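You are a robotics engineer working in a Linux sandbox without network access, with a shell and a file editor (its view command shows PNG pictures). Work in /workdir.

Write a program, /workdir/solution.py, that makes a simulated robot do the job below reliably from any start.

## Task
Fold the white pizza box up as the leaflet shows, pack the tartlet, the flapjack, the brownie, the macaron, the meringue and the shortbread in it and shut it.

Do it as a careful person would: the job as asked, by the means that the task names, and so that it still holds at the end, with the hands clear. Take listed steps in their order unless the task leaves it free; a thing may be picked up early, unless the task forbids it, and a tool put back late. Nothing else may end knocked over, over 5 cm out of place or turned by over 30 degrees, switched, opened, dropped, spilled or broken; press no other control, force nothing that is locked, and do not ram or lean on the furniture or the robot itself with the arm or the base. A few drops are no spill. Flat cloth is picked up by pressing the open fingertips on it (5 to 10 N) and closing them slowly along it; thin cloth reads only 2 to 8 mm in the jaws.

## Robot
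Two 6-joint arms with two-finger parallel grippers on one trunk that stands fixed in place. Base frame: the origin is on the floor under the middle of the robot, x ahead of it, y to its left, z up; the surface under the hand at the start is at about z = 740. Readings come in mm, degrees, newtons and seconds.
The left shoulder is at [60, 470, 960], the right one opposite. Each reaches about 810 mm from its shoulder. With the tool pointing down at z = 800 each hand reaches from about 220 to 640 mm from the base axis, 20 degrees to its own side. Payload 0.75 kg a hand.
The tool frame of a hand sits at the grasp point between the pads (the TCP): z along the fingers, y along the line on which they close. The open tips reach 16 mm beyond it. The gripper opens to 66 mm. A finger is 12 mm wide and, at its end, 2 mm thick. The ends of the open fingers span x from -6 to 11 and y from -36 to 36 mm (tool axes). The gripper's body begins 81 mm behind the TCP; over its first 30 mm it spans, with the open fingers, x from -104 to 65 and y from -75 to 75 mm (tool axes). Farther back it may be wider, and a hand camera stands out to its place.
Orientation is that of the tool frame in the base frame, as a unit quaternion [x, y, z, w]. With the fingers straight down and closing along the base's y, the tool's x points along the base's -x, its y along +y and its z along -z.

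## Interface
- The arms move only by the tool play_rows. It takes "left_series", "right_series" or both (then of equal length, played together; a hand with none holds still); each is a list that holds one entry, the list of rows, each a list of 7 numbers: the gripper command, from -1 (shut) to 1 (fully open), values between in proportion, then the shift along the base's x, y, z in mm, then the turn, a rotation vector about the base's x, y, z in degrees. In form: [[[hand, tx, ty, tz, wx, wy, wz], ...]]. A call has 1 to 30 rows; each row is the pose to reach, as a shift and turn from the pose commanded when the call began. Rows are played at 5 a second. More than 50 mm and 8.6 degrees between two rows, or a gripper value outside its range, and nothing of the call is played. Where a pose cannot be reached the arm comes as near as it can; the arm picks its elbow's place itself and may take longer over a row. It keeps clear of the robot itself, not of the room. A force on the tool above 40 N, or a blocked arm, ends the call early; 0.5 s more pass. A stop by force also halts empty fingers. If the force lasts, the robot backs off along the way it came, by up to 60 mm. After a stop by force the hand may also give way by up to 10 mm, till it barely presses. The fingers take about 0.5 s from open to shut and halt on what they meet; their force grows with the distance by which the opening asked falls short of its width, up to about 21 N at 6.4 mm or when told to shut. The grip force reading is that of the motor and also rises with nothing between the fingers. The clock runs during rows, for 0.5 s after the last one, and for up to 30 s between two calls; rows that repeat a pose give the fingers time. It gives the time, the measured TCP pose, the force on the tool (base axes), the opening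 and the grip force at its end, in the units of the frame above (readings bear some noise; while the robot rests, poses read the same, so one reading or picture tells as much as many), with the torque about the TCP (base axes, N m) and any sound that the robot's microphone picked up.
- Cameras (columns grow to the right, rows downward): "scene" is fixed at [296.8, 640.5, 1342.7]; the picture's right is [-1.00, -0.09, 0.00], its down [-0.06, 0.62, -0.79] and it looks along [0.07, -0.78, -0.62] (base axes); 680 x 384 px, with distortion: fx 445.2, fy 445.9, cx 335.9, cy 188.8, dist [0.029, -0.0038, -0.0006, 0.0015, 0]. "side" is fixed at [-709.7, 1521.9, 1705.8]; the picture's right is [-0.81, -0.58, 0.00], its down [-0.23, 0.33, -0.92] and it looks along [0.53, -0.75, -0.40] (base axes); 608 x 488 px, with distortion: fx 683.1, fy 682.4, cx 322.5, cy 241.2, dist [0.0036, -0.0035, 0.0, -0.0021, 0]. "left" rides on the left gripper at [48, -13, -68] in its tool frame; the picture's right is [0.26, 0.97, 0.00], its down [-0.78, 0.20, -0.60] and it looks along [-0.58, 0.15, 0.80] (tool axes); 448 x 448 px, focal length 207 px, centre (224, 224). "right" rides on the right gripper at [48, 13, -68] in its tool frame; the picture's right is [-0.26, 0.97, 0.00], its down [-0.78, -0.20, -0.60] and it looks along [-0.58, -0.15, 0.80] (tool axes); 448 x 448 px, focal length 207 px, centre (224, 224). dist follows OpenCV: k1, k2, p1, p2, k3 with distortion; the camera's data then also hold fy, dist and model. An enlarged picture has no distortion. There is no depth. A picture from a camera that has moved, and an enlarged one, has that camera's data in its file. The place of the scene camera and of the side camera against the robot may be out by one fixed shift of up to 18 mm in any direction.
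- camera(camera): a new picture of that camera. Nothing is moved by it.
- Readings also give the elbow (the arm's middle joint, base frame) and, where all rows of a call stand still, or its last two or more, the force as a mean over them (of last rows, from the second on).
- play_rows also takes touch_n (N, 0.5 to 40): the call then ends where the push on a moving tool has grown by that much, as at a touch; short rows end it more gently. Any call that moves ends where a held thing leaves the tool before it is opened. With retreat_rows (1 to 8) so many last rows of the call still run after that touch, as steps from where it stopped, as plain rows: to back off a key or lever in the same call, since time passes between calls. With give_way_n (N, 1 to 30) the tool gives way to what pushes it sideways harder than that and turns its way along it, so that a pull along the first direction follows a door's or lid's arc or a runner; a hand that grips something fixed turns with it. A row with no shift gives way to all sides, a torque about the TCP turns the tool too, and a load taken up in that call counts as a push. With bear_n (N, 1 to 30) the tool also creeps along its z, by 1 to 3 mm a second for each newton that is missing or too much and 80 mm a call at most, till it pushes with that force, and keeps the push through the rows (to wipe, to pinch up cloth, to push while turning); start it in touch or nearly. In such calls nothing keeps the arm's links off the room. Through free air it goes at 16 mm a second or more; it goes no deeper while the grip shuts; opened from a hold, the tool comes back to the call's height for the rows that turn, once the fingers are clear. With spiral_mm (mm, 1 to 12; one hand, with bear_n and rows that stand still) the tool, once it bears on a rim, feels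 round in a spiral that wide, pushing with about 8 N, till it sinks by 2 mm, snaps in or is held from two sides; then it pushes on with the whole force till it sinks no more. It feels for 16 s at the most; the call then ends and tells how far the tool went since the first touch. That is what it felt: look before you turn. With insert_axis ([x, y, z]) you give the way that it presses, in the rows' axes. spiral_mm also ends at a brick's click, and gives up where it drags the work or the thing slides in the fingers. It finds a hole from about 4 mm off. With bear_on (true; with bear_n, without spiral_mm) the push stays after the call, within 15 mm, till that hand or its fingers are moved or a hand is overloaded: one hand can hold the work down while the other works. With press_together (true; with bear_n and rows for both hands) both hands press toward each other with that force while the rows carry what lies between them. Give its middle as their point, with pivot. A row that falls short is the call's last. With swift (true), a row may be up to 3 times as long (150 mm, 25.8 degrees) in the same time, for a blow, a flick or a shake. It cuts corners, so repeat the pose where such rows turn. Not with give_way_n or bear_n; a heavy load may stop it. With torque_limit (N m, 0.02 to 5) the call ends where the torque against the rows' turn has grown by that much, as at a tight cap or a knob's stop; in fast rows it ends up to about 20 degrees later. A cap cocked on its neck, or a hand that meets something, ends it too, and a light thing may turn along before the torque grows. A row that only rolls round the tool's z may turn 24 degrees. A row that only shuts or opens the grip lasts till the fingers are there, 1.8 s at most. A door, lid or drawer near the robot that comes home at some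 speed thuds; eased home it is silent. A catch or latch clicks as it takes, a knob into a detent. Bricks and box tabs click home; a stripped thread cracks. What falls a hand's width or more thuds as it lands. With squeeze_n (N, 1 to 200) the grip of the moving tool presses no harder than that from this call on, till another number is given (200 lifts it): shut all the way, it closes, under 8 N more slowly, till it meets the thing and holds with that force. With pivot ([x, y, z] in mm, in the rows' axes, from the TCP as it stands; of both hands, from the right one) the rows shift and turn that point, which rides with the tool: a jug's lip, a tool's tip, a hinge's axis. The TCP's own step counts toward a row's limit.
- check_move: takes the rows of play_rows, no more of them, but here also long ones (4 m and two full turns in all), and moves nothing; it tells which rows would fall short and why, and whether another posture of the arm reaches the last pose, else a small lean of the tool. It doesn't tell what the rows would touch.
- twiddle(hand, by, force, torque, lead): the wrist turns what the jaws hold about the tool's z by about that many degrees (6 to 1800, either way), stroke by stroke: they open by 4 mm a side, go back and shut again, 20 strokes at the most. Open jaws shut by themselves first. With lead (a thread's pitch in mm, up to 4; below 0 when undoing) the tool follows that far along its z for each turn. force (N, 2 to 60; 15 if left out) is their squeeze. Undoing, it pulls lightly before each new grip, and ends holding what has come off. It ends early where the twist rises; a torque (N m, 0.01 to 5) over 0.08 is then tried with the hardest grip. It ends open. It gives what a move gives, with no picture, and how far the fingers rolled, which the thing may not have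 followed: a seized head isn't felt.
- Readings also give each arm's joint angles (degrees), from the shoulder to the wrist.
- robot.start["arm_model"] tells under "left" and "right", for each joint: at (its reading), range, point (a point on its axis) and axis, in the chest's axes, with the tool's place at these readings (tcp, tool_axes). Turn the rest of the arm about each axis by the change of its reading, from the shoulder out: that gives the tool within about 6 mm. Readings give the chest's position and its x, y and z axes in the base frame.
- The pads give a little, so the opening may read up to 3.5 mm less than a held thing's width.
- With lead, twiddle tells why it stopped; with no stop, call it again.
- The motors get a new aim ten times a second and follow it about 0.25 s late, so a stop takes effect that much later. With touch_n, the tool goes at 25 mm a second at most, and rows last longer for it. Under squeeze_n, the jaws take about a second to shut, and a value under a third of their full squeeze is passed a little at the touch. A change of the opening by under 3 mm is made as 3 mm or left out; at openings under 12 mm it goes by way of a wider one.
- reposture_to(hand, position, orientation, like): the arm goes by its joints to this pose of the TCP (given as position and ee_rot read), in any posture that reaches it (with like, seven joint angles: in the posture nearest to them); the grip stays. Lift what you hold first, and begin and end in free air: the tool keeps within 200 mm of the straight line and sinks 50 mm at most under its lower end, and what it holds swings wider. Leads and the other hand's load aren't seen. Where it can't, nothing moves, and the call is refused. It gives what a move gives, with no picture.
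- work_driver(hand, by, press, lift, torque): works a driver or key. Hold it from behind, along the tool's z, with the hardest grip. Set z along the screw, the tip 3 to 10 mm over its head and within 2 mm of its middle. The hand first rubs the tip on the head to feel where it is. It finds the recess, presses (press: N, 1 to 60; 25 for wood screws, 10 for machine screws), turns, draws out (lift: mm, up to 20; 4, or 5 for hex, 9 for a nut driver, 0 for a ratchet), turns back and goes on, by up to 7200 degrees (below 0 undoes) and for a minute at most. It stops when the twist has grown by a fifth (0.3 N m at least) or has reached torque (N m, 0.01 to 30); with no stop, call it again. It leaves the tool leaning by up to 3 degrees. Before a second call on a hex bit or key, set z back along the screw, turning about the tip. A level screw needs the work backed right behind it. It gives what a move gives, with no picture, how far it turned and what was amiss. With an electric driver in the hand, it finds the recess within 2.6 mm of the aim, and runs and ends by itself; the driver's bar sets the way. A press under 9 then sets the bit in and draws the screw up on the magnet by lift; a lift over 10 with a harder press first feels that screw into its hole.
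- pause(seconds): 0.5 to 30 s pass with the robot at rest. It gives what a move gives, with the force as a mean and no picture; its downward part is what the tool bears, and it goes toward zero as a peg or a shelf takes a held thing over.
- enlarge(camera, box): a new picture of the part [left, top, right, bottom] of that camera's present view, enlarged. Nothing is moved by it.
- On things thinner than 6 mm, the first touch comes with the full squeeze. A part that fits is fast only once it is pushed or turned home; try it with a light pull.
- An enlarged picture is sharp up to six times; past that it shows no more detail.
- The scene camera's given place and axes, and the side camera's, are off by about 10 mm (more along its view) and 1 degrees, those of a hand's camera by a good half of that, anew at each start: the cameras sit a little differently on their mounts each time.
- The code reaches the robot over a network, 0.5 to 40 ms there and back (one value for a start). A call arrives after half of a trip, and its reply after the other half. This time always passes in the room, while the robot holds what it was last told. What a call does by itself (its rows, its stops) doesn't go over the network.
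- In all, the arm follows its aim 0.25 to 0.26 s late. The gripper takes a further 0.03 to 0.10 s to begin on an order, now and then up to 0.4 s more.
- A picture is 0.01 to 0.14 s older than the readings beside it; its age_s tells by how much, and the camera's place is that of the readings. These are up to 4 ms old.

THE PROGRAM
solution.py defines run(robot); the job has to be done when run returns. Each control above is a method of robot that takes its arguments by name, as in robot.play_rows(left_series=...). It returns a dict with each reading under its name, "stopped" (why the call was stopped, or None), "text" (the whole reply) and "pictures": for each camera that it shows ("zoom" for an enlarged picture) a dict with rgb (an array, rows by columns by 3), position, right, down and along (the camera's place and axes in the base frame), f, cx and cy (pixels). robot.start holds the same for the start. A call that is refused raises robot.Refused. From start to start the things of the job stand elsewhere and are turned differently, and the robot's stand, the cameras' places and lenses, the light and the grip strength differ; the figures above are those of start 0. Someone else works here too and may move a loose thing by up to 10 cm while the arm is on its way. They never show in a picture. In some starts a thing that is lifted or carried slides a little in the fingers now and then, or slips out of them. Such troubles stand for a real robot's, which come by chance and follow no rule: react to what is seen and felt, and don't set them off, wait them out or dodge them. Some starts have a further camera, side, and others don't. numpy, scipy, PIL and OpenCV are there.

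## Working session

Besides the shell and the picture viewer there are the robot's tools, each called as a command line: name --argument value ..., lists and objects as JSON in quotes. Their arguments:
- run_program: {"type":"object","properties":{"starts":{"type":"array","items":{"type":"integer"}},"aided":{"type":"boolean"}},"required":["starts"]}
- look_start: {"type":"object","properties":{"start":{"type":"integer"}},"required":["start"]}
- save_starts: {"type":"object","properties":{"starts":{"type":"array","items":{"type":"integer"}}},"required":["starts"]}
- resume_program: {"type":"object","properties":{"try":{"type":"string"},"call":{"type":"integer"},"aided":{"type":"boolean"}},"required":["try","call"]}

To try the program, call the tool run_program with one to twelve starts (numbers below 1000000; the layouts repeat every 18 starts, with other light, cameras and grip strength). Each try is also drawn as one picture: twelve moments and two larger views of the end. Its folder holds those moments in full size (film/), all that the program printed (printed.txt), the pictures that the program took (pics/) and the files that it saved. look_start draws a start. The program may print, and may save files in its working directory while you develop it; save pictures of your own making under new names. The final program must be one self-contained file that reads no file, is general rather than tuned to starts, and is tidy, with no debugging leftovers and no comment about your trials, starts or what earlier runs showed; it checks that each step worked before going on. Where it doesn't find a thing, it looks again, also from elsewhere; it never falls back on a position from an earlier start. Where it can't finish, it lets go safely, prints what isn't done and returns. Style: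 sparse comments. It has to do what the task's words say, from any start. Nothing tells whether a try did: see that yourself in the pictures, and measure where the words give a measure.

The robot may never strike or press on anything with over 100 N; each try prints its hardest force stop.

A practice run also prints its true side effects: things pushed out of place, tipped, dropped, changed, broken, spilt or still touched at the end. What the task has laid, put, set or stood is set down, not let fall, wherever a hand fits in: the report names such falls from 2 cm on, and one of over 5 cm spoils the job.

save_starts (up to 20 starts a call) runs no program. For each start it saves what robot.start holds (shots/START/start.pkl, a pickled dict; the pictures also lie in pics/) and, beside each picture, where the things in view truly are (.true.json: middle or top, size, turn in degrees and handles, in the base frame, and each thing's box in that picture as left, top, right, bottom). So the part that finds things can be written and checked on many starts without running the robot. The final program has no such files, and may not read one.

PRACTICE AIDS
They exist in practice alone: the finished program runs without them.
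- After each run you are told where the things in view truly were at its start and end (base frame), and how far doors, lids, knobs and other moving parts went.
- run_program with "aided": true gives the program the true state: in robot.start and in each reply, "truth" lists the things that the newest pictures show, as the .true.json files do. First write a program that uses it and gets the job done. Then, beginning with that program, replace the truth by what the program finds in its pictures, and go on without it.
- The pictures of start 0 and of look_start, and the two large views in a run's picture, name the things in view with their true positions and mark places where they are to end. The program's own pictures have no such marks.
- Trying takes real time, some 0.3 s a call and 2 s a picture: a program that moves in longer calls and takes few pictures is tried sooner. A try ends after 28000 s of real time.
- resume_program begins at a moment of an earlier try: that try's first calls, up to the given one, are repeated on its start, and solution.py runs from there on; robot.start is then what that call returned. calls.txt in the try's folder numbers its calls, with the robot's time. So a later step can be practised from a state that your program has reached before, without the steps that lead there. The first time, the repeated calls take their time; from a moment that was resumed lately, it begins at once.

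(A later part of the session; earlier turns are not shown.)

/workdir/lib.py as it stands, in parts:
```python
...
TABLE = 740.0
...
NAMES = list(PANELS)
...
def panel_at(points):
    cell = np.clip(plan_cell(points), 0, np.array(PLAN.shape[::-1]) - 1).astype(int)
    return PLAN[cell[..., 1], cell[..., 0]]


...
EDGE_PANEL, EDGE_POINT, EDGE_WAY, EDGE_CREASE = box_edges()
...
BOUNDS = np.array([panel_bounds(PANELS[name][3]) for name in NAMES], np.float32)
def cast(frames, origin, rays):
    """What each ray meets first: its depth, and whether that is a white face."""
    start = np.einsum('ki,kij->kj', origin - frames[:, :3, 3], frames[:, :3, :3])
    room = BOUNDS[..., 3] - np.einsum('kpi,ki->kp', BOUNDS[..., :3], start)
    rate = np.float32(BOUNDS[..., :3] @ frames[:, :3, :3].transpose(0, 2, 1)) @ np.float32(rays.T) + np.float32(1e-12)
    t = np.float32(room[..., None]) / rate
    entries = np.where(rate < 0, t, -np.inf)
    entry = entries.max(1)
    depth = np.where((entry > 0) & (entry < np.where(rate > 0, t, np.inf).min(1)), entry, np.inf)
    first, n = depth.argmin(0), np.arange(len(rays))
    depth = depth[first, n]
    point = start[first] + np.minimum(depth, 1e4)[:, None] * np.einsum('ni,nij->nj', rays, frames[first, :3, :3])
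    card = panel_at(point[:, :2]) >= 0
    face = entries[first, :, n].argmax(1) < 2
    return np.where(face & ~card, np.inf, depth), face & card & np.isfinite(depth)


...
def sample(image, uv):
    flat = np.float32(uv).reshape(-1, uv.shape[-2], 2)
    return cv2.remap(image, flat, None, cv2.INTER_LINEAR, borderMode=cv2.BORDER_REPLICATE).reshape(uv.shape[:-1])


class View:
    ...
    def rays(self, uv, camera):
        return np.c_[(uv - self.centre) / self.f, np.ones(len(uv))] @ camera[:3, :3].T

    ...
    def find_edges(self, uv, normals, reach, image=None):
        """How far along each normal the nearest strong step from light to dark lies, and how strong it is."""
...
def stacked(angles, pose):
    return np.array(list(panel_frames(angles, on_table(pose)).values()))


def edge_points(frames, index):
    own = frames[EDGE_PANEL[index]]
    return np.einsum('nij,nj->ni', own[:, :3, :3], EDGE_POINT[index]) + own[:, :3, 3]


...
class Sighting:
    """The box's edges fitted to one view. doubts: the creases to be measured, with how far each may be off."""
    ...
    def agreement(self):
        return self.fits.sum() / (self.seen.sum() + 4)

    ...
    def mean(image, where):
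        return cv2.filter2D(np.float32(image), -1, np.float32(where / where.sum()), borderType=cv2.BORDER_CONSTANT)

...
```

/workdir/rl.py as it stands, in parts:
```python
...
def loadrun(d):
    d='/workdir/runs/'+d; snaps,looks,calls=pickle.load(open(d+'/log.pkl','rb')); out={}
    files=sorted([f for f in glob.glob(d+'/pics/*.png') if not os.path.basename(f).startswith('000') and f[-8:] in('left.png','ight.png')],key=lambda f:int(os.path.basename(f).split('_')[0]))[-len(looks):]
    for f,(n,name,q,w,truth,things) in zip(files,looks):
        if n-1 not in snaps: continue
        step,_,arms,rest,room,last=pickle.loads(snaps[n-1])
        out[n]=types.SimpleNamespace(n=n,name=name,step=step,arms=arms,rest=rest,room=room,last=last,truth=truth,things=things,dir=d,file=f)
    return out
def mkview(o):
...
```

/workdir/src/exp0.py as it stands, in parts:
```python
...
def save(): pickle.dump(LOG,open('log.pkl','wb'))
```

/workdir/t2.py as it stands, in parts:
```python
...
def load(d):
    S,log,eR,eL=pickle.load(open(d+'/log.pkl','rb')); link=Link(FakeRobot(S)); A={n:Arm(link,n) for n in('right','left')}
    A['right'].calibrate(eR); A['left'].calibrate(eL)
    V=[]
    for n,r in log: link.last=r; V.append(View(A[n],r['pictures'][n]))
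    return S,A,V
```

```bash
cd /workdir && cat p/j_lid.py p/y_run.py p/e_cal.py
```

```text
# ---------------------------------------------------------------- the lid

HOLD = tip_pose((10, -30, CARD + 2), rot(Y * 8) @ rot(X * 24) @ down(-105))
FROM_FRONT = rot(Y * 10) @ rot(X * 40) @ down(90)
ON_WALL, BEFORE_WALL = tip_pose((0, -103, 53), FROM_FRONT), tip_pose((0, -150, 95), FROM_FRONT)
OVER_WALL = tip_pose((0, -170, 150), rot(X * 15) @ down(90))


def on_lid(panel, y, z, **angles):
    return apply(panel_frames(angles)[panel], (0, y, z))


def behind(back, lid, off=4, y=None):
    """The pose in which shut fingers push on the lid's outside: the nearer to its crease, the more that is bent."""
    point = on_lid('lid', y or np.interp(lid, (14, 35, 62), (335, 290, 215)), -off, back=back, lid=lid)
    return tip_pose(np.maximum(point, (0, -np.inf, 6)), rot(-X * np.interp(back + lid, (50, 110, 150), (46, 20, 10))) @ down(-90))


class Lid:
    """The right hand works the back wall and the lid, while the left holds the box or tucks the flap in."""

    def __init__(self, bench):
        self.bench, self.hand, self.helper = bench, bench.right, bench.left
        self.raise_needs = [(self.helper, HOLD)] + [(self.hand, T) for T in (
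            self.by_flap(0), self.by_flap(56), behind(0, 0, y=400), behind(45, 10), behind(90, 30))]
        self.shut_needs = [(self.helper, ON_WALL), (self.helper, BEFORE_WALL)] + [(self.hand, T) for T in (
            behind(35, 10, 60), behind(88, 14), behind(90, 62), behind(90, 90))]

    def by_flap(self, back, y=377):
        flap = self.bench.angles['flap'] or 77
        return tip_pose(on_lid('flap', y, CARD / 2, back=back, flap=flap), rot(X * min(back + flap - 90, 50)) @ down(180))

    def push(self, *stations):
        """Moves the pushing fingers through pairs of angles of the back wall and the lid."""
        path = []
        for station in np.array(stations, float):
            n = int(max(1, *np.ceil(abs(station - self.station) / (4.5, 2.5))))
            path += list(np.linspace(self.station, station, n + 1)[1:])
            self.station = station
        self.hand.play([behind(*station) for station in path + path[-1:]])

    def lift_by_flap(self):
        hand = self.hand
        hand.visit(self.by_flap(0, 440), 30)
        hand.land(self.by_flap(0))
        hand.hold(6, 0, squeeze_n=10)
        if hand.arm.width > 1:
            hand.play([self.by_flap(back) for back in np.linspace(3, 56, 18)])
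            self.bench.pause(6)
            hand.play([self.by_flap(back) for back in np.linspace(54, 36, 5)])
        hand.hold(3, 60, squeeze_n=200)
        hand.arm.go(hand.arm.goal @ shift(z=-60), step=15)

    def push_upright(self):
        back = max(0, self.bench.angles['back'] - 10)
        self.hand.visit(behind(0, 0, y=400), 0)
        self.hand.go(behind(back, 0), step=15)
        self.station = np.array([back, 0])
        self.push((back + 5, 8), (90, 12), (90, 30))
        self.bench.pause(8)
        self.push((90, 14), (30, 8))
        self.hand.go(behind(30, 8, 70))

    def raise_up(self, wishes):
        bench = self.bench
        for _ in range(6):
            back = bench.angles['back']
            if back > 24:
                return
            lookout = self.by_flap(0, 440) if back < 4.5 else tip_pose((0, 330, 200), down(-90))
            bench.ready(self.hand, shift(z=60) @ lookout, self.raise_needs, wishes)
            try:
                self.helper.press(HOLD, 22)
                if back < 4.5:
                    self.lift_by_flap()
                    bench.expect('back', 11, 5)
                    bench.expect('lid', 1, 3)
                    self.hand.visit(tip_pose((0, 330, 200), down(-90)), 65)
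                    bench.glance(self.hand)
                if bench.angles['back'] > 4.5 and bench.seen_at is not None:
                    self.push_upright()
                    bench.expect('back', 38, 8)
                    bench.expect('lid', 11, 6)
                self.helper.arm.rise(10)
            except Blocked:
                self.hand.back_off(60)
                self.helper.back_off()
                bench.expect('back', 20, 12)
                bench.expect('lid', 5, 6)
            self.hand.park()
            self.helper.visit(OVER_WALL, 65)
            bench.sight(self.helper)
        raise Failed('the lid would not stay up')

    @property
    def angle(self):
        return self.bench.angles['back'] + self.bench.angles['lid'] - 90

    def look(self, lid, doubt, flap=None, otherwise=None):
        """Measures the lid while it is held."""
        self.bench.expect('back', 90, 2)
        self.bench.expect('lid', lid, doubt)
        self.bench.expect('flap', flap or self.bench.angles['flap'], 4)
        for T in (BEFORE_WALL, shift(30, -40, 40) @ BEFORE_WALL):
            self.helper.go(T)
            if self.bench.glance(self.helper, otherwise, .62):
                return
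        raise Blocked('the lid is not seen')

    def lower(self):
        back, lid = self.bench.angles['back'] - 3, self.bench.angles['lid']
        self.helper.press(ON_WALL, 14)
        self.hand.visit(behind(back, lid, 60), 0)
        self.hand.go(behind(back, lid), step=12)
        self.station = np.array([back, lid])
        self.push((88, max(14, lid + 3)), (90, max(62, lid + 3)))
        self.helper.go(shift(y=-6, z=12) @ ON_WALL, hold=1)
        self.look(self.station[1] - 4, 7)

    def bring_to(self, angle):
        for _ in range(4):
            miss = angle - self.angle
            if abs(miss) < 3.5:
                return
            self.push(self.station + (0, np.clip(miss, -20, 14)))
            self.look(self.angle + np.clip(miss, -20, 14), 5)
        raise Blocked('the lid does not follow')

    def on_flap(self, lid, flap):
        angles = {'back': self.bench.angles['back'], 'lid': lid + 90 - self.bench.angles['back'], 'flap': flap}
        radius = min(28, on_lid('lid', 357.4, 0, **angles)[2] - 63)
        return tip_pose(on_lid('flap', 357.4 + radius, 0, **angles) - (0, 3.9, 3.3), FROM_FRONT)

    def tuck(self):
        """Holds the flap upright and follows it down into the box; tells whether it is inside."""
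        lid, rest = self.angle, self.bench.angles['flap']
        self.helper.land(self.on_flap(lid, rest - 18), tries=1)
        self.helper.play([self.on_flap(lid, flap) for flap in np.linspace(rest - 14, 180 - lid, 9)], push=3 * Y)
        angles = np.linspace(lid, 81.5, int((81.5 - lid) / 4) + 2)
        for angle in angles[1:]:
            self.push(self.station + (0, angles[1] - lid))
            self.helper.go(self.on_flap(angle, 181 - angle), push=3 * Y, step=6, hold=1)
        self.helper.go(shift(y=-15, z=3) @ self.helper.goal, step=8)
        self.look(82, 5, 97, {'flap': rest})
        return self.angle + self.bench.angles['flap'] > 168

    def press_home(self, seconds):
        for force in (4, 8, 12):
            self.hand.go(behind(90, 90, 2), push=-force * Z, step=4, hold=1)
        self.bench.pause(seconds)
        self.hand.go(behind(90, 78, 8), step=3)
        self.hand.go(behind(90, 90, 110))

    def shut(self):
        bench = self.bench
        for attempt in range(4):
            bench.ready(self.helper, OVER_WALL, self.shut_needs)
            try:
                if self.angle > 78:
                    self.hand.visit(behind(90, self.angle, 12), 0)
                else:
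                    self.lower()
                    for _ in range(3):
                        self.bring_to(71)
                        if self.tuck():
                            break
                    else:
                        raise Blocked('the flap stays outside')
                self.press_home(12 if attempt == 0 else 30)
                likely, otherwise = {'back': 90, 'lid': 88, 'flap': 92}, {'back': 52, 'lid': 45, 'flap': 78}
            except Blocked:
                self.helper.back_off()
                self.hand.back_off()
                likely, otherwise = {'back': 52, 'lid': 42, 'flap': 78}, {'back': 90, 'lid': 86, 'flap': 92}
            for name, angle in likely.items():
                bench.expect(name, angle, 4 if likely['back'] == 90 else 10)
            self.hand.park()
            self.helper.visit(OVER_WALL, 65)
            bench.sight(self.helper, otherwise)
            if self.angle > 86:
                return
        raise Failed('the lid would not stay shut')


# ---------------------------------------------------------------- the job

EARS = ['near front ear', 'far front ear', 'far back ear', 'near back ear']


def needs_of(parts):
    return [need for part in parts for need in part.needs]


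def look_round(bench):
    bench.calibrate()
    bench.find_pastries(list(PASTRIES))
    bench.room.set_tray(bench.pastries.values())


def fold_flaps(bench, names, wishes):
    """The one that is best in reach first."""
    flaps = [Flap(bench, name) for name in names]
    while flaps:
        flap = max(flaps, key=lambda flap: min(bench.margin(flap.needs, bench.box), PLENTY))
        flaps.remove(flap)
        flap.fold(needs_of(flaps) or wishes)


def raise_sides(bench):
    fold_flaps(bench, ['near wall', 'far wall'], needs_of(Ear(bench, name) for name in EARS))


def fold_ears(bench):
    for k, name in enumerate(EARS):
        Ear(bench, name).fold(60, needs_of(Ear(bench, later) for later in EARS[k:]))


def fold_front(bench):
    Front(bench).fold(needs_of(Ear(bench, name) for name in EARS[2:]))


def fold_lid(bench):
    for name in EARS[2:]:
        Ear(bench, name).fold(80, needs_of(Ear(bench, name) for name in EARS[2:]))
    fold_flaps(bench, ['near wing', 'far wing', 'flap'], Lid(bench).raise_needs)


def raise_lid(bench):
    Lid(bench).raise_up(pack_needs(bench, .5))


def pack(bench):
    for _ in range(3):
        bench.ready(bench.left, OVER_WALL, pack_needs(bench), pack_needs(bench, .3) + Lid(bench).shut_needs)
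        for name in PASTRIES:
            Packer(bench, name).pack()
        bench.check_packed()
        if len(bench.packed) == len(PASTRIES):
            return
    raise Failed('a pastry is not in the box')


def shut(bench):
    Lid(bench).shut()


STEPS = [('find the box and the pastries', look_round), ('raise the side walls', raise_sides),
         ('fold the ears in', fold_ears), ('fold and latch the front wall', fold_front),
         ('crease the wings and the flap', fold_lid), ('raise the back wall and the lid', raise_lid),
         ('pack the pastries', pack), ('shut the lid', shut)]


def attempt(bench, step):
    for _ in range(3):
        try:
            return step(bench)
        except (Blocked, bench.link.robot.Refused) as trouble:
            why = trouble
            bench.let_go()
    raise Failed(why)


def run(robot):
    bench = Bench(robot)
    for k, (_, step) in enumerate(STEPS):
        try:
            attempt(bench, step)
        except Failed as why:
            print(f'Stopped: {why}. Not done: ' + '; '.join(title for title, _ in STEPS[k:]))
            return bench.let_go()
    bench.left.park()
    bench.right.park()
    print('The box is folded, packed and shut.')


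# ---------------------------------------------------------------- calibration

ERROR_SPREAD = np.repeat([3, 3, 10, 1, 6, .8], 3)
# point of the blank, distance, lean, roll
VANTAGES = {
    'right': [((0, 70), 340, (0, 0), 0), ((0, 0), 270, (25, 0), 60), ((0, -60), 240, (5, 22), 110),
              ((0, 230), 250, (-15, 15), 40), ((0, 290), 230, (0, -25), -30), ((0, 220), 260, (30, -10), -110),
              ((0, -60), 250, (20, 25), -70), ((0, -120), 220, (0, -20), -10), ((0, 130), 290, (-20, 0), 10)],
    'left': [((0, -40), 340, (0, 0), 0), ((0, -100), 250, (25, 20), 60), ((0, -120), 230, (30, 0), 110),
             ((0, -130), 220, (10, -20), 20), ((0, -100), 250, (35, -15), -60), ((0, -130), 230, (25, 15), -110),
             ((0, -140), 190, (20, 25), -20), ((0, -60), 290, (10, -10), 10)],
}


def rough_sighting(view, guess, doubt):
    """The camera's place against the flat blank, for an arm that isn't calibrated yet; None if it isn't seen."""
    def fit(pose, doubt):
        reaches = [r for r in (25, 20, 12, 8, 5, 3, 2) if r < 2 * doubt]
        return Sighting(view, pose, {}, {}, (.01, .01), (doubt, doubt / 3), reaches, search=False)

    view.hide_robot(15)
    if guess is not None:
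        sighting = fit(guess, doubt)
        if sighting.agreement() > .7:
            return sighting
    good = [s for s in (fit(pose, 15) for pose in find_blank(view)) if s.agreement() > .65]
    return max(good, key=lambda s: s.fits.sum(), default=None)


def fit_errors(arms, sightings, pose):
    """Fits the arms' errors and the blank's pose to the sightings; gives that pose and each one's misfit in mm."""
    floor = np.diag(np.repeat([.3, .08], 3) ** 2)
    data = [(s.view, inv(on_table(s.pose)) @ s.camera,
             np.linalg.cholesky(np.linalg.inv(s.covariance[:6, :6] / 6 + floor)).T) for s in sightings]

    def residuals(x):
        for arm, errors in zip(arms, x[3:].reshape(-1, 18)):
            arm.calibrate(errors)
        misfit = [weight @ delta(on_table(x) @ camera, view.pose) for view, camera, weight in data]
        return np.r_[np.concatenate(misfit), x[3:] / np.tile(ERROR_SPREAD, len(arms))]

    x = np.concatenate([pose] + [arm.errors for arm in arms])
    for k in range(4):
        e = residuals(x)
        J = np.stack([(residuals(x + h) - e) / .01 for h in np.eye(len(x)) * .01], 1)
        w = np.ones(len(e))
        if k > 1:
            w[:6 * len(data)] = np.repeat(1 / (1 + (e[:6 * len(data)].reshape(-1, 6) ** 2).sum(1) / 30), 6)
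        x = x - np.linalg.solve(J.T @ (J * w[:, None]), J.T @ (w * e))
    misfit = np.linalg.norm(residuals(x)[:6 * len(data)].reshape(-1, 6), axis=1)
    for arm in arms:
        arm.goal = arm.pose
    return x[:3], misfit
```

```bash
cd /workdir && cat p/k_pack.py; cat rl.py ov.py lg.py; ls runs | tail -20
```

```text
# ---------------------------------------------------------------- packing

SPOTS = {'tartlet': (-46, 17), 'flapjack': (22, 51), 'brownie': (46, -58),
         'macaron': (-43, -55), 'meringue': (49, -4), 'shortbread': (0, -19)}
TILTS = np.arange(0, 41, 5)
SQUEEZE = 4.5


def hand_surface(opening):
    finger = [(x, y, -h) for h in (0, 9, 18, 27, 40, 54)
              for x in (-5.1 - .345 * h, 5.1 + .2 * h) for y in (.12 * h, 2.2 + .33 * h)]
    fingers = np.r_[finger, FINGER[6:10]] + (0, opening / 2, 0)
    body = [(x, 30, -h) for x, h in ((43, 72), (60, 78), (77, 84), (-50, 90), (-70, 97), (-88, 100), (-107, 104))]
    half = np.r_[fingers, body]
    return np.r_[half, half * (1, -1, 1)]


def pastry_outline(name):
    length, width = PASTRIES[name][:2]
    ways = ray(np.arange(0, 360, 15)).T
    radii = width / 2 if not length else 1 / (abs(ways) / (length / 2, width / 2)).max(1, keepdims=True)
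    return np.c_[ways * radii, np.zeros(len(ways))]


def grasp_pose(grasp):
    """A grasp is the x and y of the pastry's middle, the z of its foot, and the hand's yaw, tilt and lean."""
    *point, yaw, tilt, lean = grasp
    height = 3 + 5.1 * sin(tilt) + 25 * abs(sin(lean))
    R = rot(Z * yaw) @ rot(-Y * tilt) @ rot(X * lean) @ down()
    return frame(R, point + Z * height + rot(Z * yaw) @ X * 6 * sin(tilt))


class Clutter:
    """How far points are from the box's walls and from the other pastries."""
    CORNER, SIZE = np.array([150, -500]), (640, 1000)

    def __init__(self, bench, without):
        cells = np.float32(np.indices(self.SIZE).transpose(1, 2, 0) + self.CORNER + .5)
        x, y = ((cells - bench.pose[:2]) @ rot(Z * bench.pose[2])[:2, :2]).transpose(2, 0, 1)
        self.walls = np.max([np.min([98.5 - abs(x), y + 96, 100 - y], 0), abs(x) - 106, -110 - y], 0)
        self.food = np.full(self.SIZE, 99.)
        for name, place in bench.places().items():
            if name != without:
                self.food = np.minimum(self.food, beyond_outline(name, place[2], cells - place[:2]))

    def clearance(self, points, from_walls=0, top=26):
        i, j = np.moveaxis(np.clip(points[..., :2] - self.CORNER, 0, np.array(self.SIZE) - 1).astype(int), -1, 0)
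        z = points[..., 2] - TABLE
        return np.minimum(np.maximum(self.walls[i, j] - from_walls, z - 53), np.maximum(self.food[i, j], z - top)).min(-1)


class Packer:
    """Takes one pastry gently by its sides and sets it down in the box."""

    def __init__(self, bench, name):
        self.bench, self.name = bench, name
        self.length, self.width = PASTRIES[name][:2]
        self.opening, self.outline = min(66, self.width + 22), pastry_outline(name)

    def picks(self, arm, clutter):
        """For each tilt, the best score and grasp."""
        x, y, yaw = self.bench.pastries[self.name]
        foot = TABLE + 4 * (self.bench.room.from_tray(np.array([x, y, TABLE])) < 0)
        bearing, surface = heading((x, y) - arm.shoulder[:2]), hand_surface(self.opening)
        rolls = wrap(yaw - bearing + np.arange(0, 360, 15 if not self.length else 90 if self.length == self.width else 180))
        for tilt in TILTS:
            grasps = np.array([(x, y, foot, bearing + roll, tilt, lean) for roll in rolls[abs(rolls) < 115]
                               for lean in (0, -5, 5, -10, 10, -15, 15)])
            T = np.array([grasp_pose(grasp) for grasp in grasps])
            score = np.minimum(np.minimum(2 * clutter.clearance(carried(T, surface)), self.bench.room.margin(arm, T) + 6), 14)
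            score -= .4 * abs(grasps[:, 5]) + .01 * abs(grasps[:, 3] - bearing)
            yield score.max(), grasps[score.argmax()]

    def puts(self, arm, clutter, tilts=TILTS):
        """For each tilt, the best score and grasp for setting the pastry down."""
        spots = np.stack(np.meshgrid(np.arange(-72, 73, 3), np.arange(-72, 69, 3), [CARD]), -1).reshape(-1, 3)
        cost = .2 * np.linalg.norm(spots[:, :2] - SPOTS[self.name], axis=1)
        spots, surface = apply(self.bench.box, spots), hand_surface(self.width + 6)
        bearing = heading(self.bench.pose[:2] - arm.shoulder[:2])
        square = bearing + (self.bench.pose[2] - bearing + 45) % 90 - 45
        for tilt in tilts:
            best = -np.inf, None
            for yaw in square + np.arange(-45, 46, 15):
                own = clutter.clearance(spots[:, None] + self.outline @ rot(Z * yaw).T, 5) + 1
                k = np.argsort(cost - 2 * np.minimum(own, 7))[:400]
                T = np.tile(grasp_pose((0, 0, 0, yaw, tilt, 0)), (len(k), 1, 1))
                T[:, :3, 3] += spots[k]
                free = 2 * np.minimum(own[k], clutter.clearance(carried(T, surface), -1, 18))
                score = np.minimum(np.minimum(free, self.bench.room.margin(arm, T) + 8), 14) - cost[k]
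                score -= abs(yaw - square) * (.12 if self.length else .005)
                if score.max() > best[0]:
                    best = score.max(), np.r_[spots[k[score.argmax()]], yaw, tilt, 0]
            yield best

    def plan(self):
        """The hand and the grasps; the pastry may be set down a little tilted."""
        clutter, plans = Clutter(self.bench, self.name), []
        for hand in (self.bench.left, self.bench.right):
            picks = list(self.picks(hand.arm, clutter))
            for score, put in self.puts(hand.arm, clutter):
                plans += [(other + score - .25 * abs(pick[4] - put[4]) - .04 * put[4], hand, pick, put)
                          for other, pick in picks if abs(pick[4] - put[4]) <= 20]
            best = max(plans, key=lambda plan: plan[0])
            if best[0] > 8:
                break
        if best[0] < -15:
            raise Failed(f'the {self.name} is out of reach')
        _, self.hand, self.pick, self.put = best

    def locate(self):
        """Finds the pastry anew: near where it was, else anywhere."""
        bench, near = self.bench, self.bench.places()[self.name]
        bench.right.park()
        for roll in (0, 60, -60):
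            bench.left.view((*near[:2], TABLE), 290, roll, 12)
            place = find_pastry(bench.left.arm.look(), self.name, near, 110)
            if place is not None:
                return bench.note(self.name, place)
        bench.find_pastries([self.name])

    def take(self):
        """Tells whether the pastry is in the fingers."""
        bench = self.bench
        self.plan()
        hand, arm = self.hand, self.hand.arm
        bench.other(hand).park()
        hand.visit(inv(bench.box) @ shift(z=95) @ grasp_pose(self.pick), 66)
        place = find_pastry(arm.look(), self.name, self.pick, 15)
        if place is None or np.linalg.norm(place[:2] - self.pick[:2]) > 20:
            return False
        self.pick[:2] = bench.pastries[self.name][:2] = place[:2]
        if self.length > self.width:
            self.pick[3] += (place[2] - self.pick[3] + 90) % 180 - 90
        T = grasp_pose(self.pick)
        arm.go(shift(z=25) @ T, self.opening, step=25)
        arm.settle(2, 1.5)
        arm.go(T, step=8)
        arm.settle(1, 1.5)
        hand.hold(9, 0, squeeze_n=SQUEEZE)
        if -10 < arm.width - self.width < 7:
            return True
        hand.hold(3, 66, squeeze_n=200)
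        arm.rise(50, step=15)
        return False

    def carry(self, start, end):
        """From grasp to grasp, no higher than needed; stays above the last."""
        clutter, surface = Clutter(self.bench, self.name), hand_surface(self.width)
        n = int(max(np.linalg.norm(end[:2] - start[:2]) / 18, abs(end - start)[3:].max() / 5)) + 2
        way, lifts, heights = np.linspace(start, end, n), np.arange(14, 90, 3), []
        for grasp in way:
            points = np.r_[apply(grasp_pose(grasp), surface), self.outline @ rot(Z * grasp[3]).T + grasp[:3] - 4 * Z]
            heights.append(lifts[np.argmax(clutter.clearance(points + lifts[:, None, None] * Z) > 7)])
        heights = [max(heights[max(k - 1, 0):k + 2]) for k in range(n)]
        poses = [shift(z=height) @ grasp_pose(grasp) for height, grasp in zip(heights, way)]
        self.hand.arm.go(poses[0], step=12)
        self.hand.arm.play(poses + poses[-1:])

    def set_down(self):
        bench, arm, start = self.bench, self.hand.arm, self.pick
        for _ in range(3):
            self.carry(start, self.put)
            start, before = self.put, bench.pose
            bench.glance(self.hand, enough=.6)
            if np.linalg.norm(bench.pose - before) < 4:
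                break
            self.put = next(self.puts(arm, Clutter(bench, self.name), [self.put[4]]))[1]
        T = grasp_pose(self.put)
        arm.go(shift(z=13) @ T, step=12)
        arm.settle(2, 1.5)
        arm.go(shift(z=-1) @ T, step=4, hold=1)
        if arm.width < self.width - 12:
            raise Blocked(f'the {self.name} has slipped out')
        self.hand.hold(3, arm.width + 8, squeeze_n=200)
        bench.note(self.name, self.put[[0, 1, 3]])
        arm.go(shift(z=12) @ arm.goal @ shift(z=-14), step=8)
        self.hand.clear()

    def recover(self):
        """After a stop: sets the pastry down where it came from if it is still held."""
        hand = self.hand
        if abs(hand.arm.width - self.width) < 12:
            try:
                hand.clear(75)
                hand.arm.go(shift(z=75) @ grasp_pose(self.pick), step=18, turn=5)
                hand.arm.go(grasp_pose(self.pick), step=8, hold=1)
            except Blocked:
                pass
        self.bench.note(self.name, np.r_[hand.arm.pose[:2, 3], 0], packed=False)
        hand.back_off(min(66, self.width + 12))

    def pack(self):
        for _ in range(8):
            if self.name in self.bench.packed:
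                return
            try:
                if self.take():
                    self.set_down()
                    continue
            except Blocked:
                self.recover()
            self.locate()
        raise Failed(f'the {self.name} could not be packed')


def pack_needs(bench, share=1):
    return [(bench.left, grasp_pose((x, y, CARD, 110, share * tilt, 0))) for x, y, tilt in ((-46, 17, 22), (22, 51, 24), (-43, -55, 16))]
"""replay helpers for logged runs"""
from off import *
import os
def loadrun(d):
    d='/workdir/runs/'+d; snaps,looks,calls=pickle.load(open(d+'/log.pkl','rb')); out={}
    files=sorted([f for f in glob.glob(d+'/pics/*.png') if not os.path.basename(f).startswith('000') and f[-8:] in('left.png','ight.png')],key=lambda f:int(os.path.basename(f).split('_')[0]))[-len(looks):]
    for f,(n,name,q,w,truth,things) in zip(files,looks):
        if n-1 not in snaps: continue
        step,_,arms,rest,room,last=pickle.loads(snaps[n-1])
        out[n]=types.SimpleNamespace(n=n,name=name,step=step,arms=arms,rest=rest,room=room,last=last,truth=truth,things=things,dir=d,file=f)
    return out
def mkview(o):
    link=types.SimpleNamespace(last=o.last,arms=[])
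    for nm in (('left' if o.name=='right' else 'right'),o.name):
        a=Arm.__new__(Arm); a.__dict__.update(o.arms[nm]); a.link=link; link.arms.append(a)
        a.chain=Chain.__new__(Chain); a.chain.__dict__.update(o.arms[nm]['chain'])
    f=o.file; assert f.endswith(o.name+'.png')
    import json; j=json.load(open(f[:-3]+'json'))
    return View(a,dict(rgb=np.array(Image.open(f).convert('RGB')),f=j['f'],cx=j['cx'],cy=j['cy']))
"""python3 ov.py RUN:CALL ... overlays with the true angles, pose refitted"""
from rl import *
ims=[]; runs={}
for a in sys.argv[1:]:
    d,n=a.split(':'); R=runs.get(d) or loadrun(d); runs[d]=R; o=R[min(R,key=lambda k:abs(k-int(n)))]; v=mkview(o)
    ang={**o.rest['angles'],**o.truth}; s=Sighting(v,o.rest['pose'],ang,{},(6,2)); print(a,'%.2f'%s.agreement(),{n:(int(f),int(c)) for n,f,c in zip(NAMES,s.fits,s.seen) if c>5 and f<.8*c})
    ims.append(draw(s,1.5))
sheet(ims,2)
"""python3 lg.py RUN from-regex [to-regex] [-s]: the log in short; -s keeps sightings (truth only)"""
import sys,re
a=[x for x in sys.argv[1:] if x[0]!='-']; L=open(f'/workdir/runs/{a[0]}/log.txt').read().split('\n')
i=next((k for k,l in enumerate(L) if re.search(a[1],l)),len(L)) if len(a)>1 else 0
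j=next((k for k,l in enumerate(L) if k>i and re.search(a[2],l)),len(L)) if len(a)>2 else len(L)
n=0
for l in L[i:j]:
    if not l.startswith('#'): continue
    w=l.split()
    if len(w)>2 and w[2] in('see','BLIND') and '-a' not in sys.argv:
        n+=1
        if n>1 or '-s' not in sys.argv: continue
    else: n=0
    print(re.sub(' +',' ',l)[:150])
085_start14
085_start2
085_start4
085_start8
086_start0
086_start13
086_start4
087_start0
087_start1
087_start13
087_start17
087_start4
087_start8
088_start0
088_start1
088_start13
088_start17
088_start4
088_start8
089_start0
```

```bash
cd /workdir && cat off.py; python3 - <<'E'
from rl import *
for s in (0,1,4,8,13,17):
    R=loadrun(f'088_start{s}')
    from collections import Counter
    print(s,len(R),Counter(o.step for o in R.values()))
E
```

```text
import pickle,glob,sys,time,types,importlib
import numpy as np, cv2
from PIL import Image
np.set_printoptions(suppress=True,linewidth=200,precision=1)
src=''.join(open(f).read() for f in sorted(glob.glob('/workdir/p/[a-y]_*.py')))
open('/workdir/lib.py','w').write(src)
from lib import *
class FakeRobot:
    def __init__(s,start): s.start=start
def draw(s,scale=1):
    im=s.view.rgb.copy(); im=(255*(im/255.)**.7).astype(np.uint8); im[s.view.hidden>.5,0]+=30
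    if scale!=1: im=cv2.resize(im,None,fx=scale,fy=scale,interpolation=cv2.INTER_CUBIC)
    i,uv,n,w=visible_edges(s.view,s.camera,stacked(s.angles,s.pose),NAMES)
    if len(i):
        a,b=s.view.find_edges(uv,n,2)
        for u,ok in zip(uv,(abs(a)<1.3)&(b>.06)): cv2.circle(im,tuple(((u+.5)*scale).astype(int)),1,(0,200,0) if ok else (255,0,0),-1)
    return im
def sheet(ims,cols,size=None,out='/workdir/v/m.png'):
    if size: ims=[cv2.resize(i,(size,int(size*i.shape[0]/i.shape[1])),interpolation=cv2.INTER_AREA) for i in ims]
    ims=ims+[ims[0]*0]*(-len(ims)%cols)
    Image.fromarray(np.vstack([np.hstack(ims[i:i+cols]) for i in range(0,len(ims),cols)])).save(out)
TP=np.load('/workdir/truepose.npy'); TP[:,2]=np.degrees(TP[:,2])%360
0 250 Counter({7: 102, 6: 44, 4: 28, 3: 23, 0: 18, 1: 17, 2: 12, 5: 6})
1 58 Counter({0: 18, 3: 14, 1: 13, 2: 13})
4 99 Counter({3: 52, 0: 19, 1: 16, 2: 12})
8 60 Counter({0: 19, 1: 15, 3: 14, 2: 12})
13 85 Counter({3: 42, 0: 18, 1: 13, 2: 12})
17 101 Counter({2: 41, 3: 29, 0: 19, 1: 12})
```

```bash
cd /workdir && python3 lg.py 088_start0 '== fold and latch' '== crease' -a | cut -c1-170 | head -70
```

```text
#389 541s == fold and latch the front wall
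#390 542s MOVE [ 410. -224. 177.] -> [ 350. -140. 162.] grip [103. -55. 30.]
#401 557s see l 351 -140 162 d1 0.83/262* nfea 72(68)
#434 612s lift 
#440 618s see l 351 -142 162 d2 0.89/235* nwa 91(89) nfea 71(68) fwa 84(84) ffea 68(66) front -0(-0) inner 3(0)?
#461 650s lift 
#467 656s see l 349 -144 162 d3 0.87/220* nwa 83(77) nfea 69(69) fwa 75(75) ffea 67(66) front 36(36) rim 14(3) inner -11(1)?
#488 684s STOP stopped in row 1 (right hand): the force on the tool passed its limit at 45 N (the reading
#500 696s BLIND l 350 -150 162 d6 0.70/190* nwa 80(89)? nfea 70(87)? fwa 86(86) ffea 70(84)? front 52(52) inner 63(61)?
#503 702s BLIND l 350 -147 162 d4 0.71/356* nwa 89(89) nfea 72(87)? fwa 85(86) ffea 70(84)? front 56(52) rim 41(35) inner 54(61)?
#506 708s BLIND l 350 -147 162 d4 0.60/316* nwa 89(89) nfea 70(87)? fwa 86(86) ffea 70(84)? front 56(52) rim 39(35)? inner 61(61)?
#509 714s see l 349 -150 162 d6 0.81/420* nwa 89(89) nfea 73(87)? fwa 85(86) ffea 70(84)? front 52(52) rim 46(35)? inner 52(61)?
#512 718s BLIND l 350 -149 162 d1 0.72/196* nfea 73(87)? ffea 70(84)? rim 50(35)? inner 43(61)?
#515 721s see l 350 -149 162 d1 0.76/366* nfea 73(87)? ffea 70(84)? rim 48(35)? inner 47(61)?
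#518 725s BLIND l 349 -150 162 d2 0.70/210* nfea 73(87)? ffea 70(84)? rim 51(35)? inner 43(61)?
#521 728s see l 350 -149 162 d0 0.77/369* nfea 76(87)? ffea 70(84)? rim 49(35) inner 46(61)?
#524 732s BLIND l 350 -150 162 d1 0.72/200* nfea 76(87)? ffea 70(84)? rim 52(35)? inner 41(61)?
#527 736s see l 350 -148 162 d0 0.76/372* nfea 78(87)? ffea 70(84)? rim 49(35) inner 45(61)
#530 740s BLIND l 350 -149 162 d1 0.72/203* nfea 78(87)? ffea 70(84)? rim 49(35) inner 44(61)
#533 744s see l 349 -149 162 d0 0.75/371* nfea 78(87)? ffea 70(84)? rim 49(35) inner 45(61)
#536 748s BLIND l 350 -149 162 d1 0.68/206* nfea 78(87)? ffea 70(84)? rim 50(35) inner 45(61)
#539 752s see l 349 -149 162 d0 0.76/376* nfea 78(87)? ffea 70(84)? rim 50(35) inner 45(61)
#542 755s BLIND l 350 -149 162 d1 0.71/207* nfea 78(87)? ffea 70(84)? rim 50(35) inner 44(61)
#545 759s see l 349 -149 162 d0 0.77/376* nfea 81(87)? ffea 70(84)? rim 50(35) inner 45(61)
#548 763s BLIND l 350 -149 162 d1 0.71/200* nfea 81(87)? ffea 70(84)? rim 51(35)? inner 42(61)?
#551 767s see l 349 -149 162 d0 0.76/365* nfea 81(87)? ffea 70(84)? rim 50(35) inner 45(61)
#569 789s roll_over (array([11.5, 9.1]), array([-3.7, -2.9]))
#581 803s ['heard: click, click']
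#585 809s latch True
#589 813s BLIND l 348 -148 163 d1 0.56/219* nwa 87(89)? nfea 84(90) fwa 89(89) ffea 86(90) front 101(90)? inner 111(100)
#592 819s see l 348 -150 163 d2 0.77/286* nwa 88(89) nfea 86(90) fwa 88(89) ffea 81(90) front 90(90) inner 109(100)
```

```bash
cd /workdir && python3 ov.py 088_start0:500 088_start0:589 088_start0:1225 088_start4:560
```

```text
088_start0:500 0.70 {'inner': (12, 58), 'far back ear': (10, 19)}
088_start0:589 0.85 {'far back ear': (10, 19)}
088_start0:1225 0.74 {'far wall': (30, 45)}
088_start4:560 0.53 {'inner': (6, 46), 'far back ear': (10, 18)}
```

View /workdir/v/m.png

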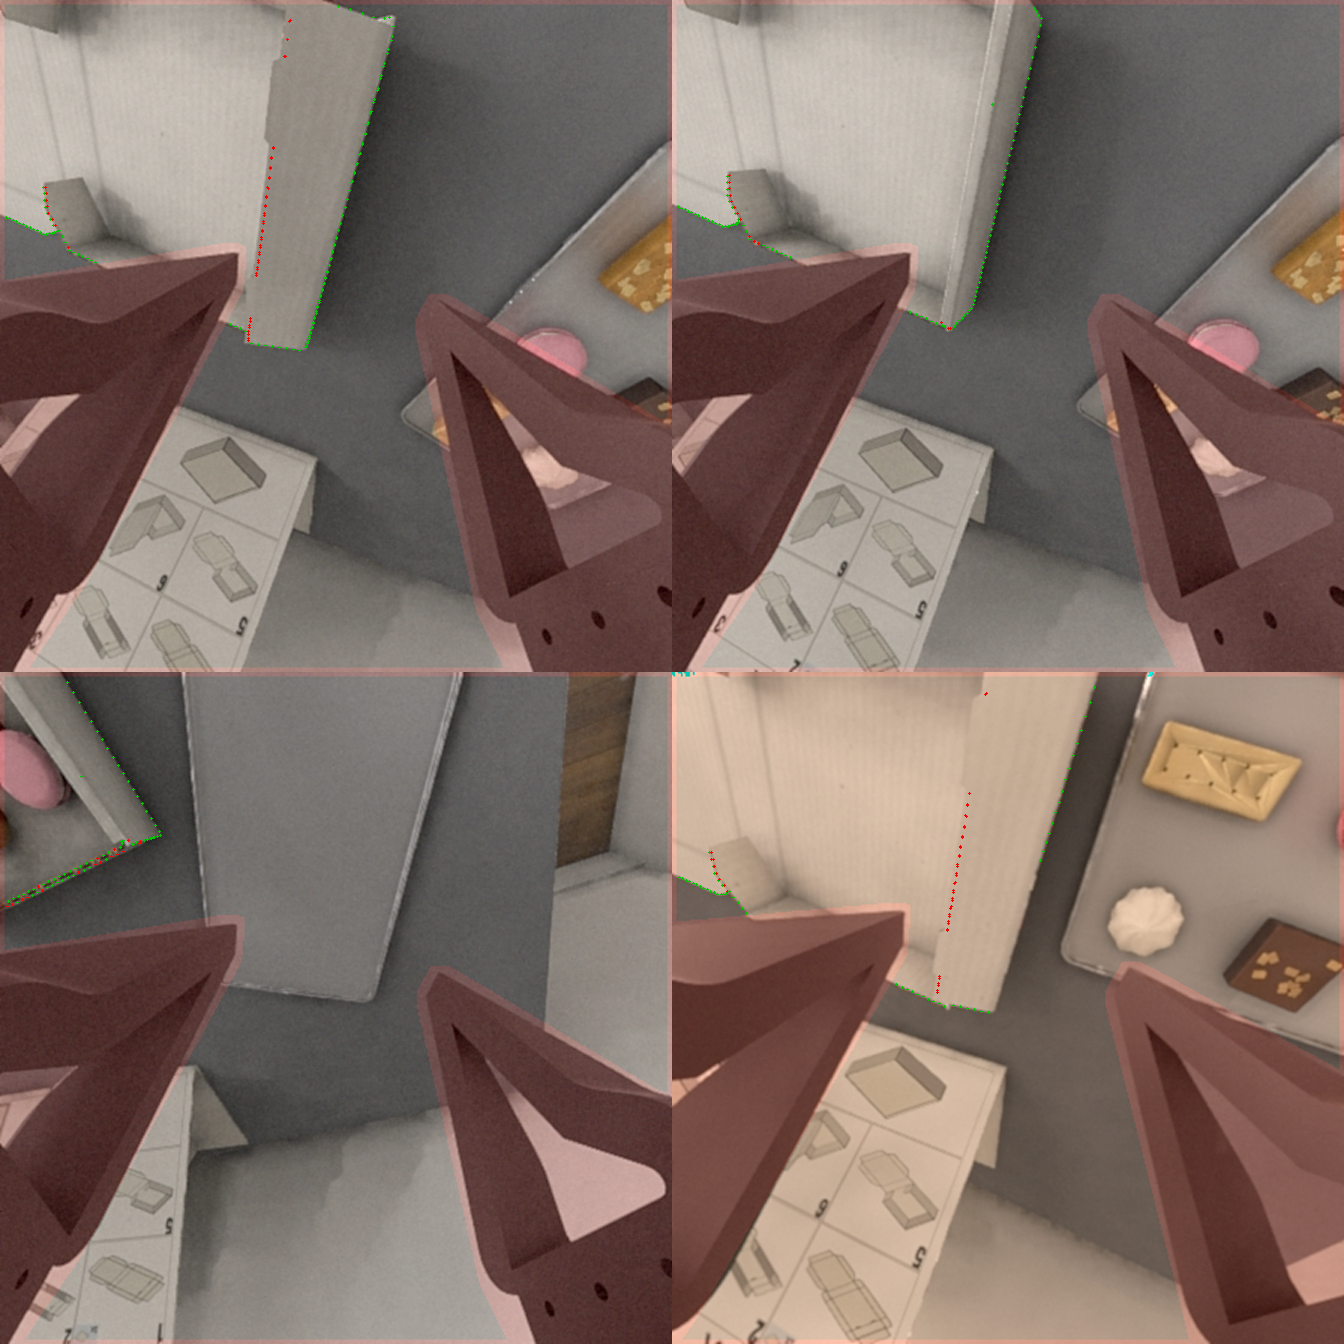

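```bash
cd /workdir && cp -r p p_old2 && cat > t18.py <<'E'
from rl import *
import lib
def cast2(frames, origin, rays):
    start = np.einsum('ki,kij->kj', origin - frames[:, :3, 3], frames[:, :3, :3])
    room = BOUNDS[..., 3] - np.einsum('kpi,ki->kp', BOUNDS[..., :3], start)
    rate = np.float32(BOUNDS[..., :3] @ frames[:, :3, :3].transpose(0, 2, 1)) @ np.float32(rays.T) + np.float32(1e-12)
    t = np.float32(room[..., None]) / rate
    entries = np.where(rate < 0, t, -np.inf)
    entry = entries.max(1)
    depth = np.where((entry > 0) & (entry < np.where(rate > 0, t, np.inf).min(1)), entry, np.inf)
    first, n = depth.argmin(0), np.arange(len(rays))
    depth = depth[first, n]
    point = start[first] + np.minimum(depth, 1e4)[:, None] * np.einsum('ni,nij->nj', rays, frames[first, :3, :3])
    card = panel_at(point[:, :2]) >= 0
    side = entries[first, :, n].argmax(1); face = side < 2
    depth=np.where(face & ~card, np.inf, depth)
    return depth, face & card & np.isfinite(depth), frames[first,2,2]*(2*side-1), first
rows=[]
for s in (0,1,4,8,13,17):
    R=loadrun(f'088_start{s}'); L=[o for o in R.values() if o.step>=1]
    if s==0: L=[o for o in L if o.step<7 or o.n%4==0]
    else: L=L[::2]
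    for o in L:
        v=mkview(o); ang={**o.rest['angles'],**o.truth}
        S=Sighting(v,o.rest['pose'],ang,{},(6,2))
        if S.agreement()<.45: continue
        cam=S.camera; frames=stacked(ang,S.pose)
        index=np.arange(len(EDGE_PANEL)); points=edge_points(frames,index)
        ways=np.einsum('nij,nj->ni', frames[EDGE_PANEL[index], :3, :3], EDGE_WAY[index])
        uv,normals,length=v.normals(points,ways,cam); depth=(points-cam[:3,3])@cam[:3,2]
        keep=(depth>20)&(length>.25)&(sample(v.hidden,np.clip(uv,-9,999)[None])[0]<.1)
        index,uv,normals,depth,length,points=(a[keep] for a in (index,uv,normals,depth,length,points))
        if len(index)<10: continue
        h,f,up,pan=(a.reshape(4,-1) for a in cast2(frames,cam[:3,3],v.rays(np.concatenate([uv+k*normals for k in (-.5,.5,-1.5,1.5)]),cam)))
        vis=(abs(h[:2]-depth).min(0)<2+.015*depth)&(h[:2].min(0)>.95*depth-3)
        with np.errstate(invalid='ignore'): jump=abs(h[0]-h[1])>8
        keep=vis&((f[0]!=f[1])|(f[0]&jump))&(~EDGE_CREASE[index]|jump)
        own=np.where(f[0]&(~f[1]|(h[0]<h[1])),0,1); n=np.arange(len(own))
        nn=normals*np.where(own==0,1,-1)[:,None]
        a1,b1=v.find_edges(uv,nn,2); a2,b2=v.find_edges(uv,-nn,2)
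        other=3-own
        kind=np.where(f[other,n],2,np.where(np.isinf(h[other,n]),0,1))
        for k in np.flatnonzero(keep):
            rows.append((s,o.step,EDGE_PANEL[index[k]],EDGE_CREASE[index[k]],kind[k],up[own[k],k],up[other[k],k],points[k,2]-TABLE,a1[k],b1[k],a2[k],b2[k],f[own[k]+2,k],(~f[1-own[k],k])&np.isfinite(h[1-own[k],k])))
rows=np.array(rows,float); np.save('v/rows.npy',rows)
E
time python3 t18.py && cat > t19.py <<'E'
import numpy as np
from lib import NAMES
r=np.load('v/rows.npy'); s,step,pan,cr,kind,up,up2,z,a1,b1,a2,b2,farface,cutnear=r.T
for thr in (.06,.03):
  P=(abs(a1)<1.3)&(b1>thr); N=(abs(a2)<1.3)&(b2>thr)
  print('thr',thr)
  for k,kn in enumerate(['bg','cut','face']):
    for c in (0,1):
      for lo,hi in((.8,1.1),(.4,.8),(-.3,.4),(-1.1,-.3)):
        m=(kind==k)&(cr==c)&(up>lo)&(up<=hi)&(farface>0)
        if m.sum()>150: print(kn,'crease' if c else 'free',(lo,hi),m.sum(),'pos %.2f neg %.2f any %.2f'%(P[m].mean(),N[m].mean(),(P|N)[m].mean()),'med off %.2f'%np.median(a1[m&P]))
m=farface==0; print('narrow face',m.sum(),P[m].mean(),N[m].mean())
E
python3 t19.py
```

```text
thr 0.06
bg free (0.8, 1.1) 19321 pos 0.88 neg 0.00 any 0.88 med off 0.02
bg free (0.4, 0.8) 849 pos 0.65 neg 0.08 any 0.73 med off 0.29
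bg free (-0.3, 0.4) 5647 pos 0.78 neg 0.06 any 0.84 med off 0.05
bg free (-1.1, -0.3) 479 pos 0.00 neg 0.85 any 0.85 med off -1.06
bg crease (0.8, 1.1) 495 pos 0.90 neg 0.03 any 0.94 med off 0.10
bg crease (-0.3, 0.4) 3330 pos 0.93 neg 0.04 any 0.97 med off -0.03
cut free (0.8, 1.1) 3120 pos 0.68 neg 0.13 any 0.79 med off 0.27
cut free (0.4, 0.8) 341 pos 0.57 neg 0.19 any 0.76 med off 0.18
cut free (-0.3, 0.4) 9492 pos 0.78 neg 0.08 any 0.85 med off 0.05
cut free (-1.1, -0.3) 345 pos 0.68 neg 0.19 any 0.86 med off -0.16
cut crease (0.8, 1.1) 692 pos 0.12 neg 0.43 any 0.55 med off 0.11
cut crease (-0.3, 0.4) 154 pos 0.42 neg 0.32 any 0.73 med off -0.03
face free (0.8, 1.1) 3923 pos 0.50 neg 0.18 any 0.62 med off -0.23
face free (0.4, 0.8) 632 pos 0.14 neg 0.52 any 0.64 med off -0.85
face free (-0.3, 0.4) 5561 pos 0.41 neg 0.34 any 0.74 med off 0.23
face crease (0.8, 1.1) 963 pos 0.21 neg 0.39 any 0.60 med off 0.87
face crease (-0.3, 0.4) 2150 pos 0.38 neg 0.10 any 0.48 med off 0.62
thr 0.03
bg free (0.8, 1.1) 19321 pos 0.89 neg 0.01 any 0.89 med off 0.02
bg free (0.4, 0.8) 849 pos 0.75 neg 0.13 any 0.87 med off 0.25
bg free (-0.3, 0.4) 5647 pos 0.82 neg 0.07 any 0.88 med off 0.05
bg free (-1.1, -0.3) 479 pos 0.02 neg 0.97 any 0.98 med off -1.11
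bg crease (0.8, 1.1) 495 pos 0.90 neg 0.03 any 0.94 med off 0.10
bg crease (-0.3, 0.4) 3330 pos 0.93 neg 0.05 any 0.98 med off -0.03
cut free (0.8, 1.1) 3120 pos 0.71 neg 0.15 any 0.84 med off 0.28
cut free (0.4, 0.8) 341 pos 0.61 neg 0.21 any 0.81 med off 0.18
cut free (-0.3, 0.4) 9492 pos 0.81 neg 0.09 any 0.88 med off 0.05
cut free (-1.1, -0.3) 345 pos 0.69 neg 0.22 any 0.91 med off -0.17
cut crease (0.8, 1.1) 692 pos 0.38 neg 0.43 any 0.82 med off 0.23
cut crease (-0.3, 0.4) 154 pos 0.53 neg 0.32 any 0.84 med off 0.14
face free (0.8, 1.1) 3923 pos 0.57 neg 0.20 any 0.69 med off -0.27
face free (0.4, 0.8) 632 pos 0.30 neg 0.54 any 0.79 med off -0.86
face free (-0.3, 0.4) 5561 pos 0.49 neg 0.41 any 0.88 med off 0.17
face crease (0.8, 1.1) 963 pos 0.29 neg 0.45 any 0.74 med off 0.85
face crease (-0.3, 0.4) 2150 pos 0.44 neg 0.13 any 0.57 med off 0.55
narrow face 2877 0.8255126868265554 0.09732360097323602
real	0m42.016s
user	1m10.826s
sys	0m1.568s
```

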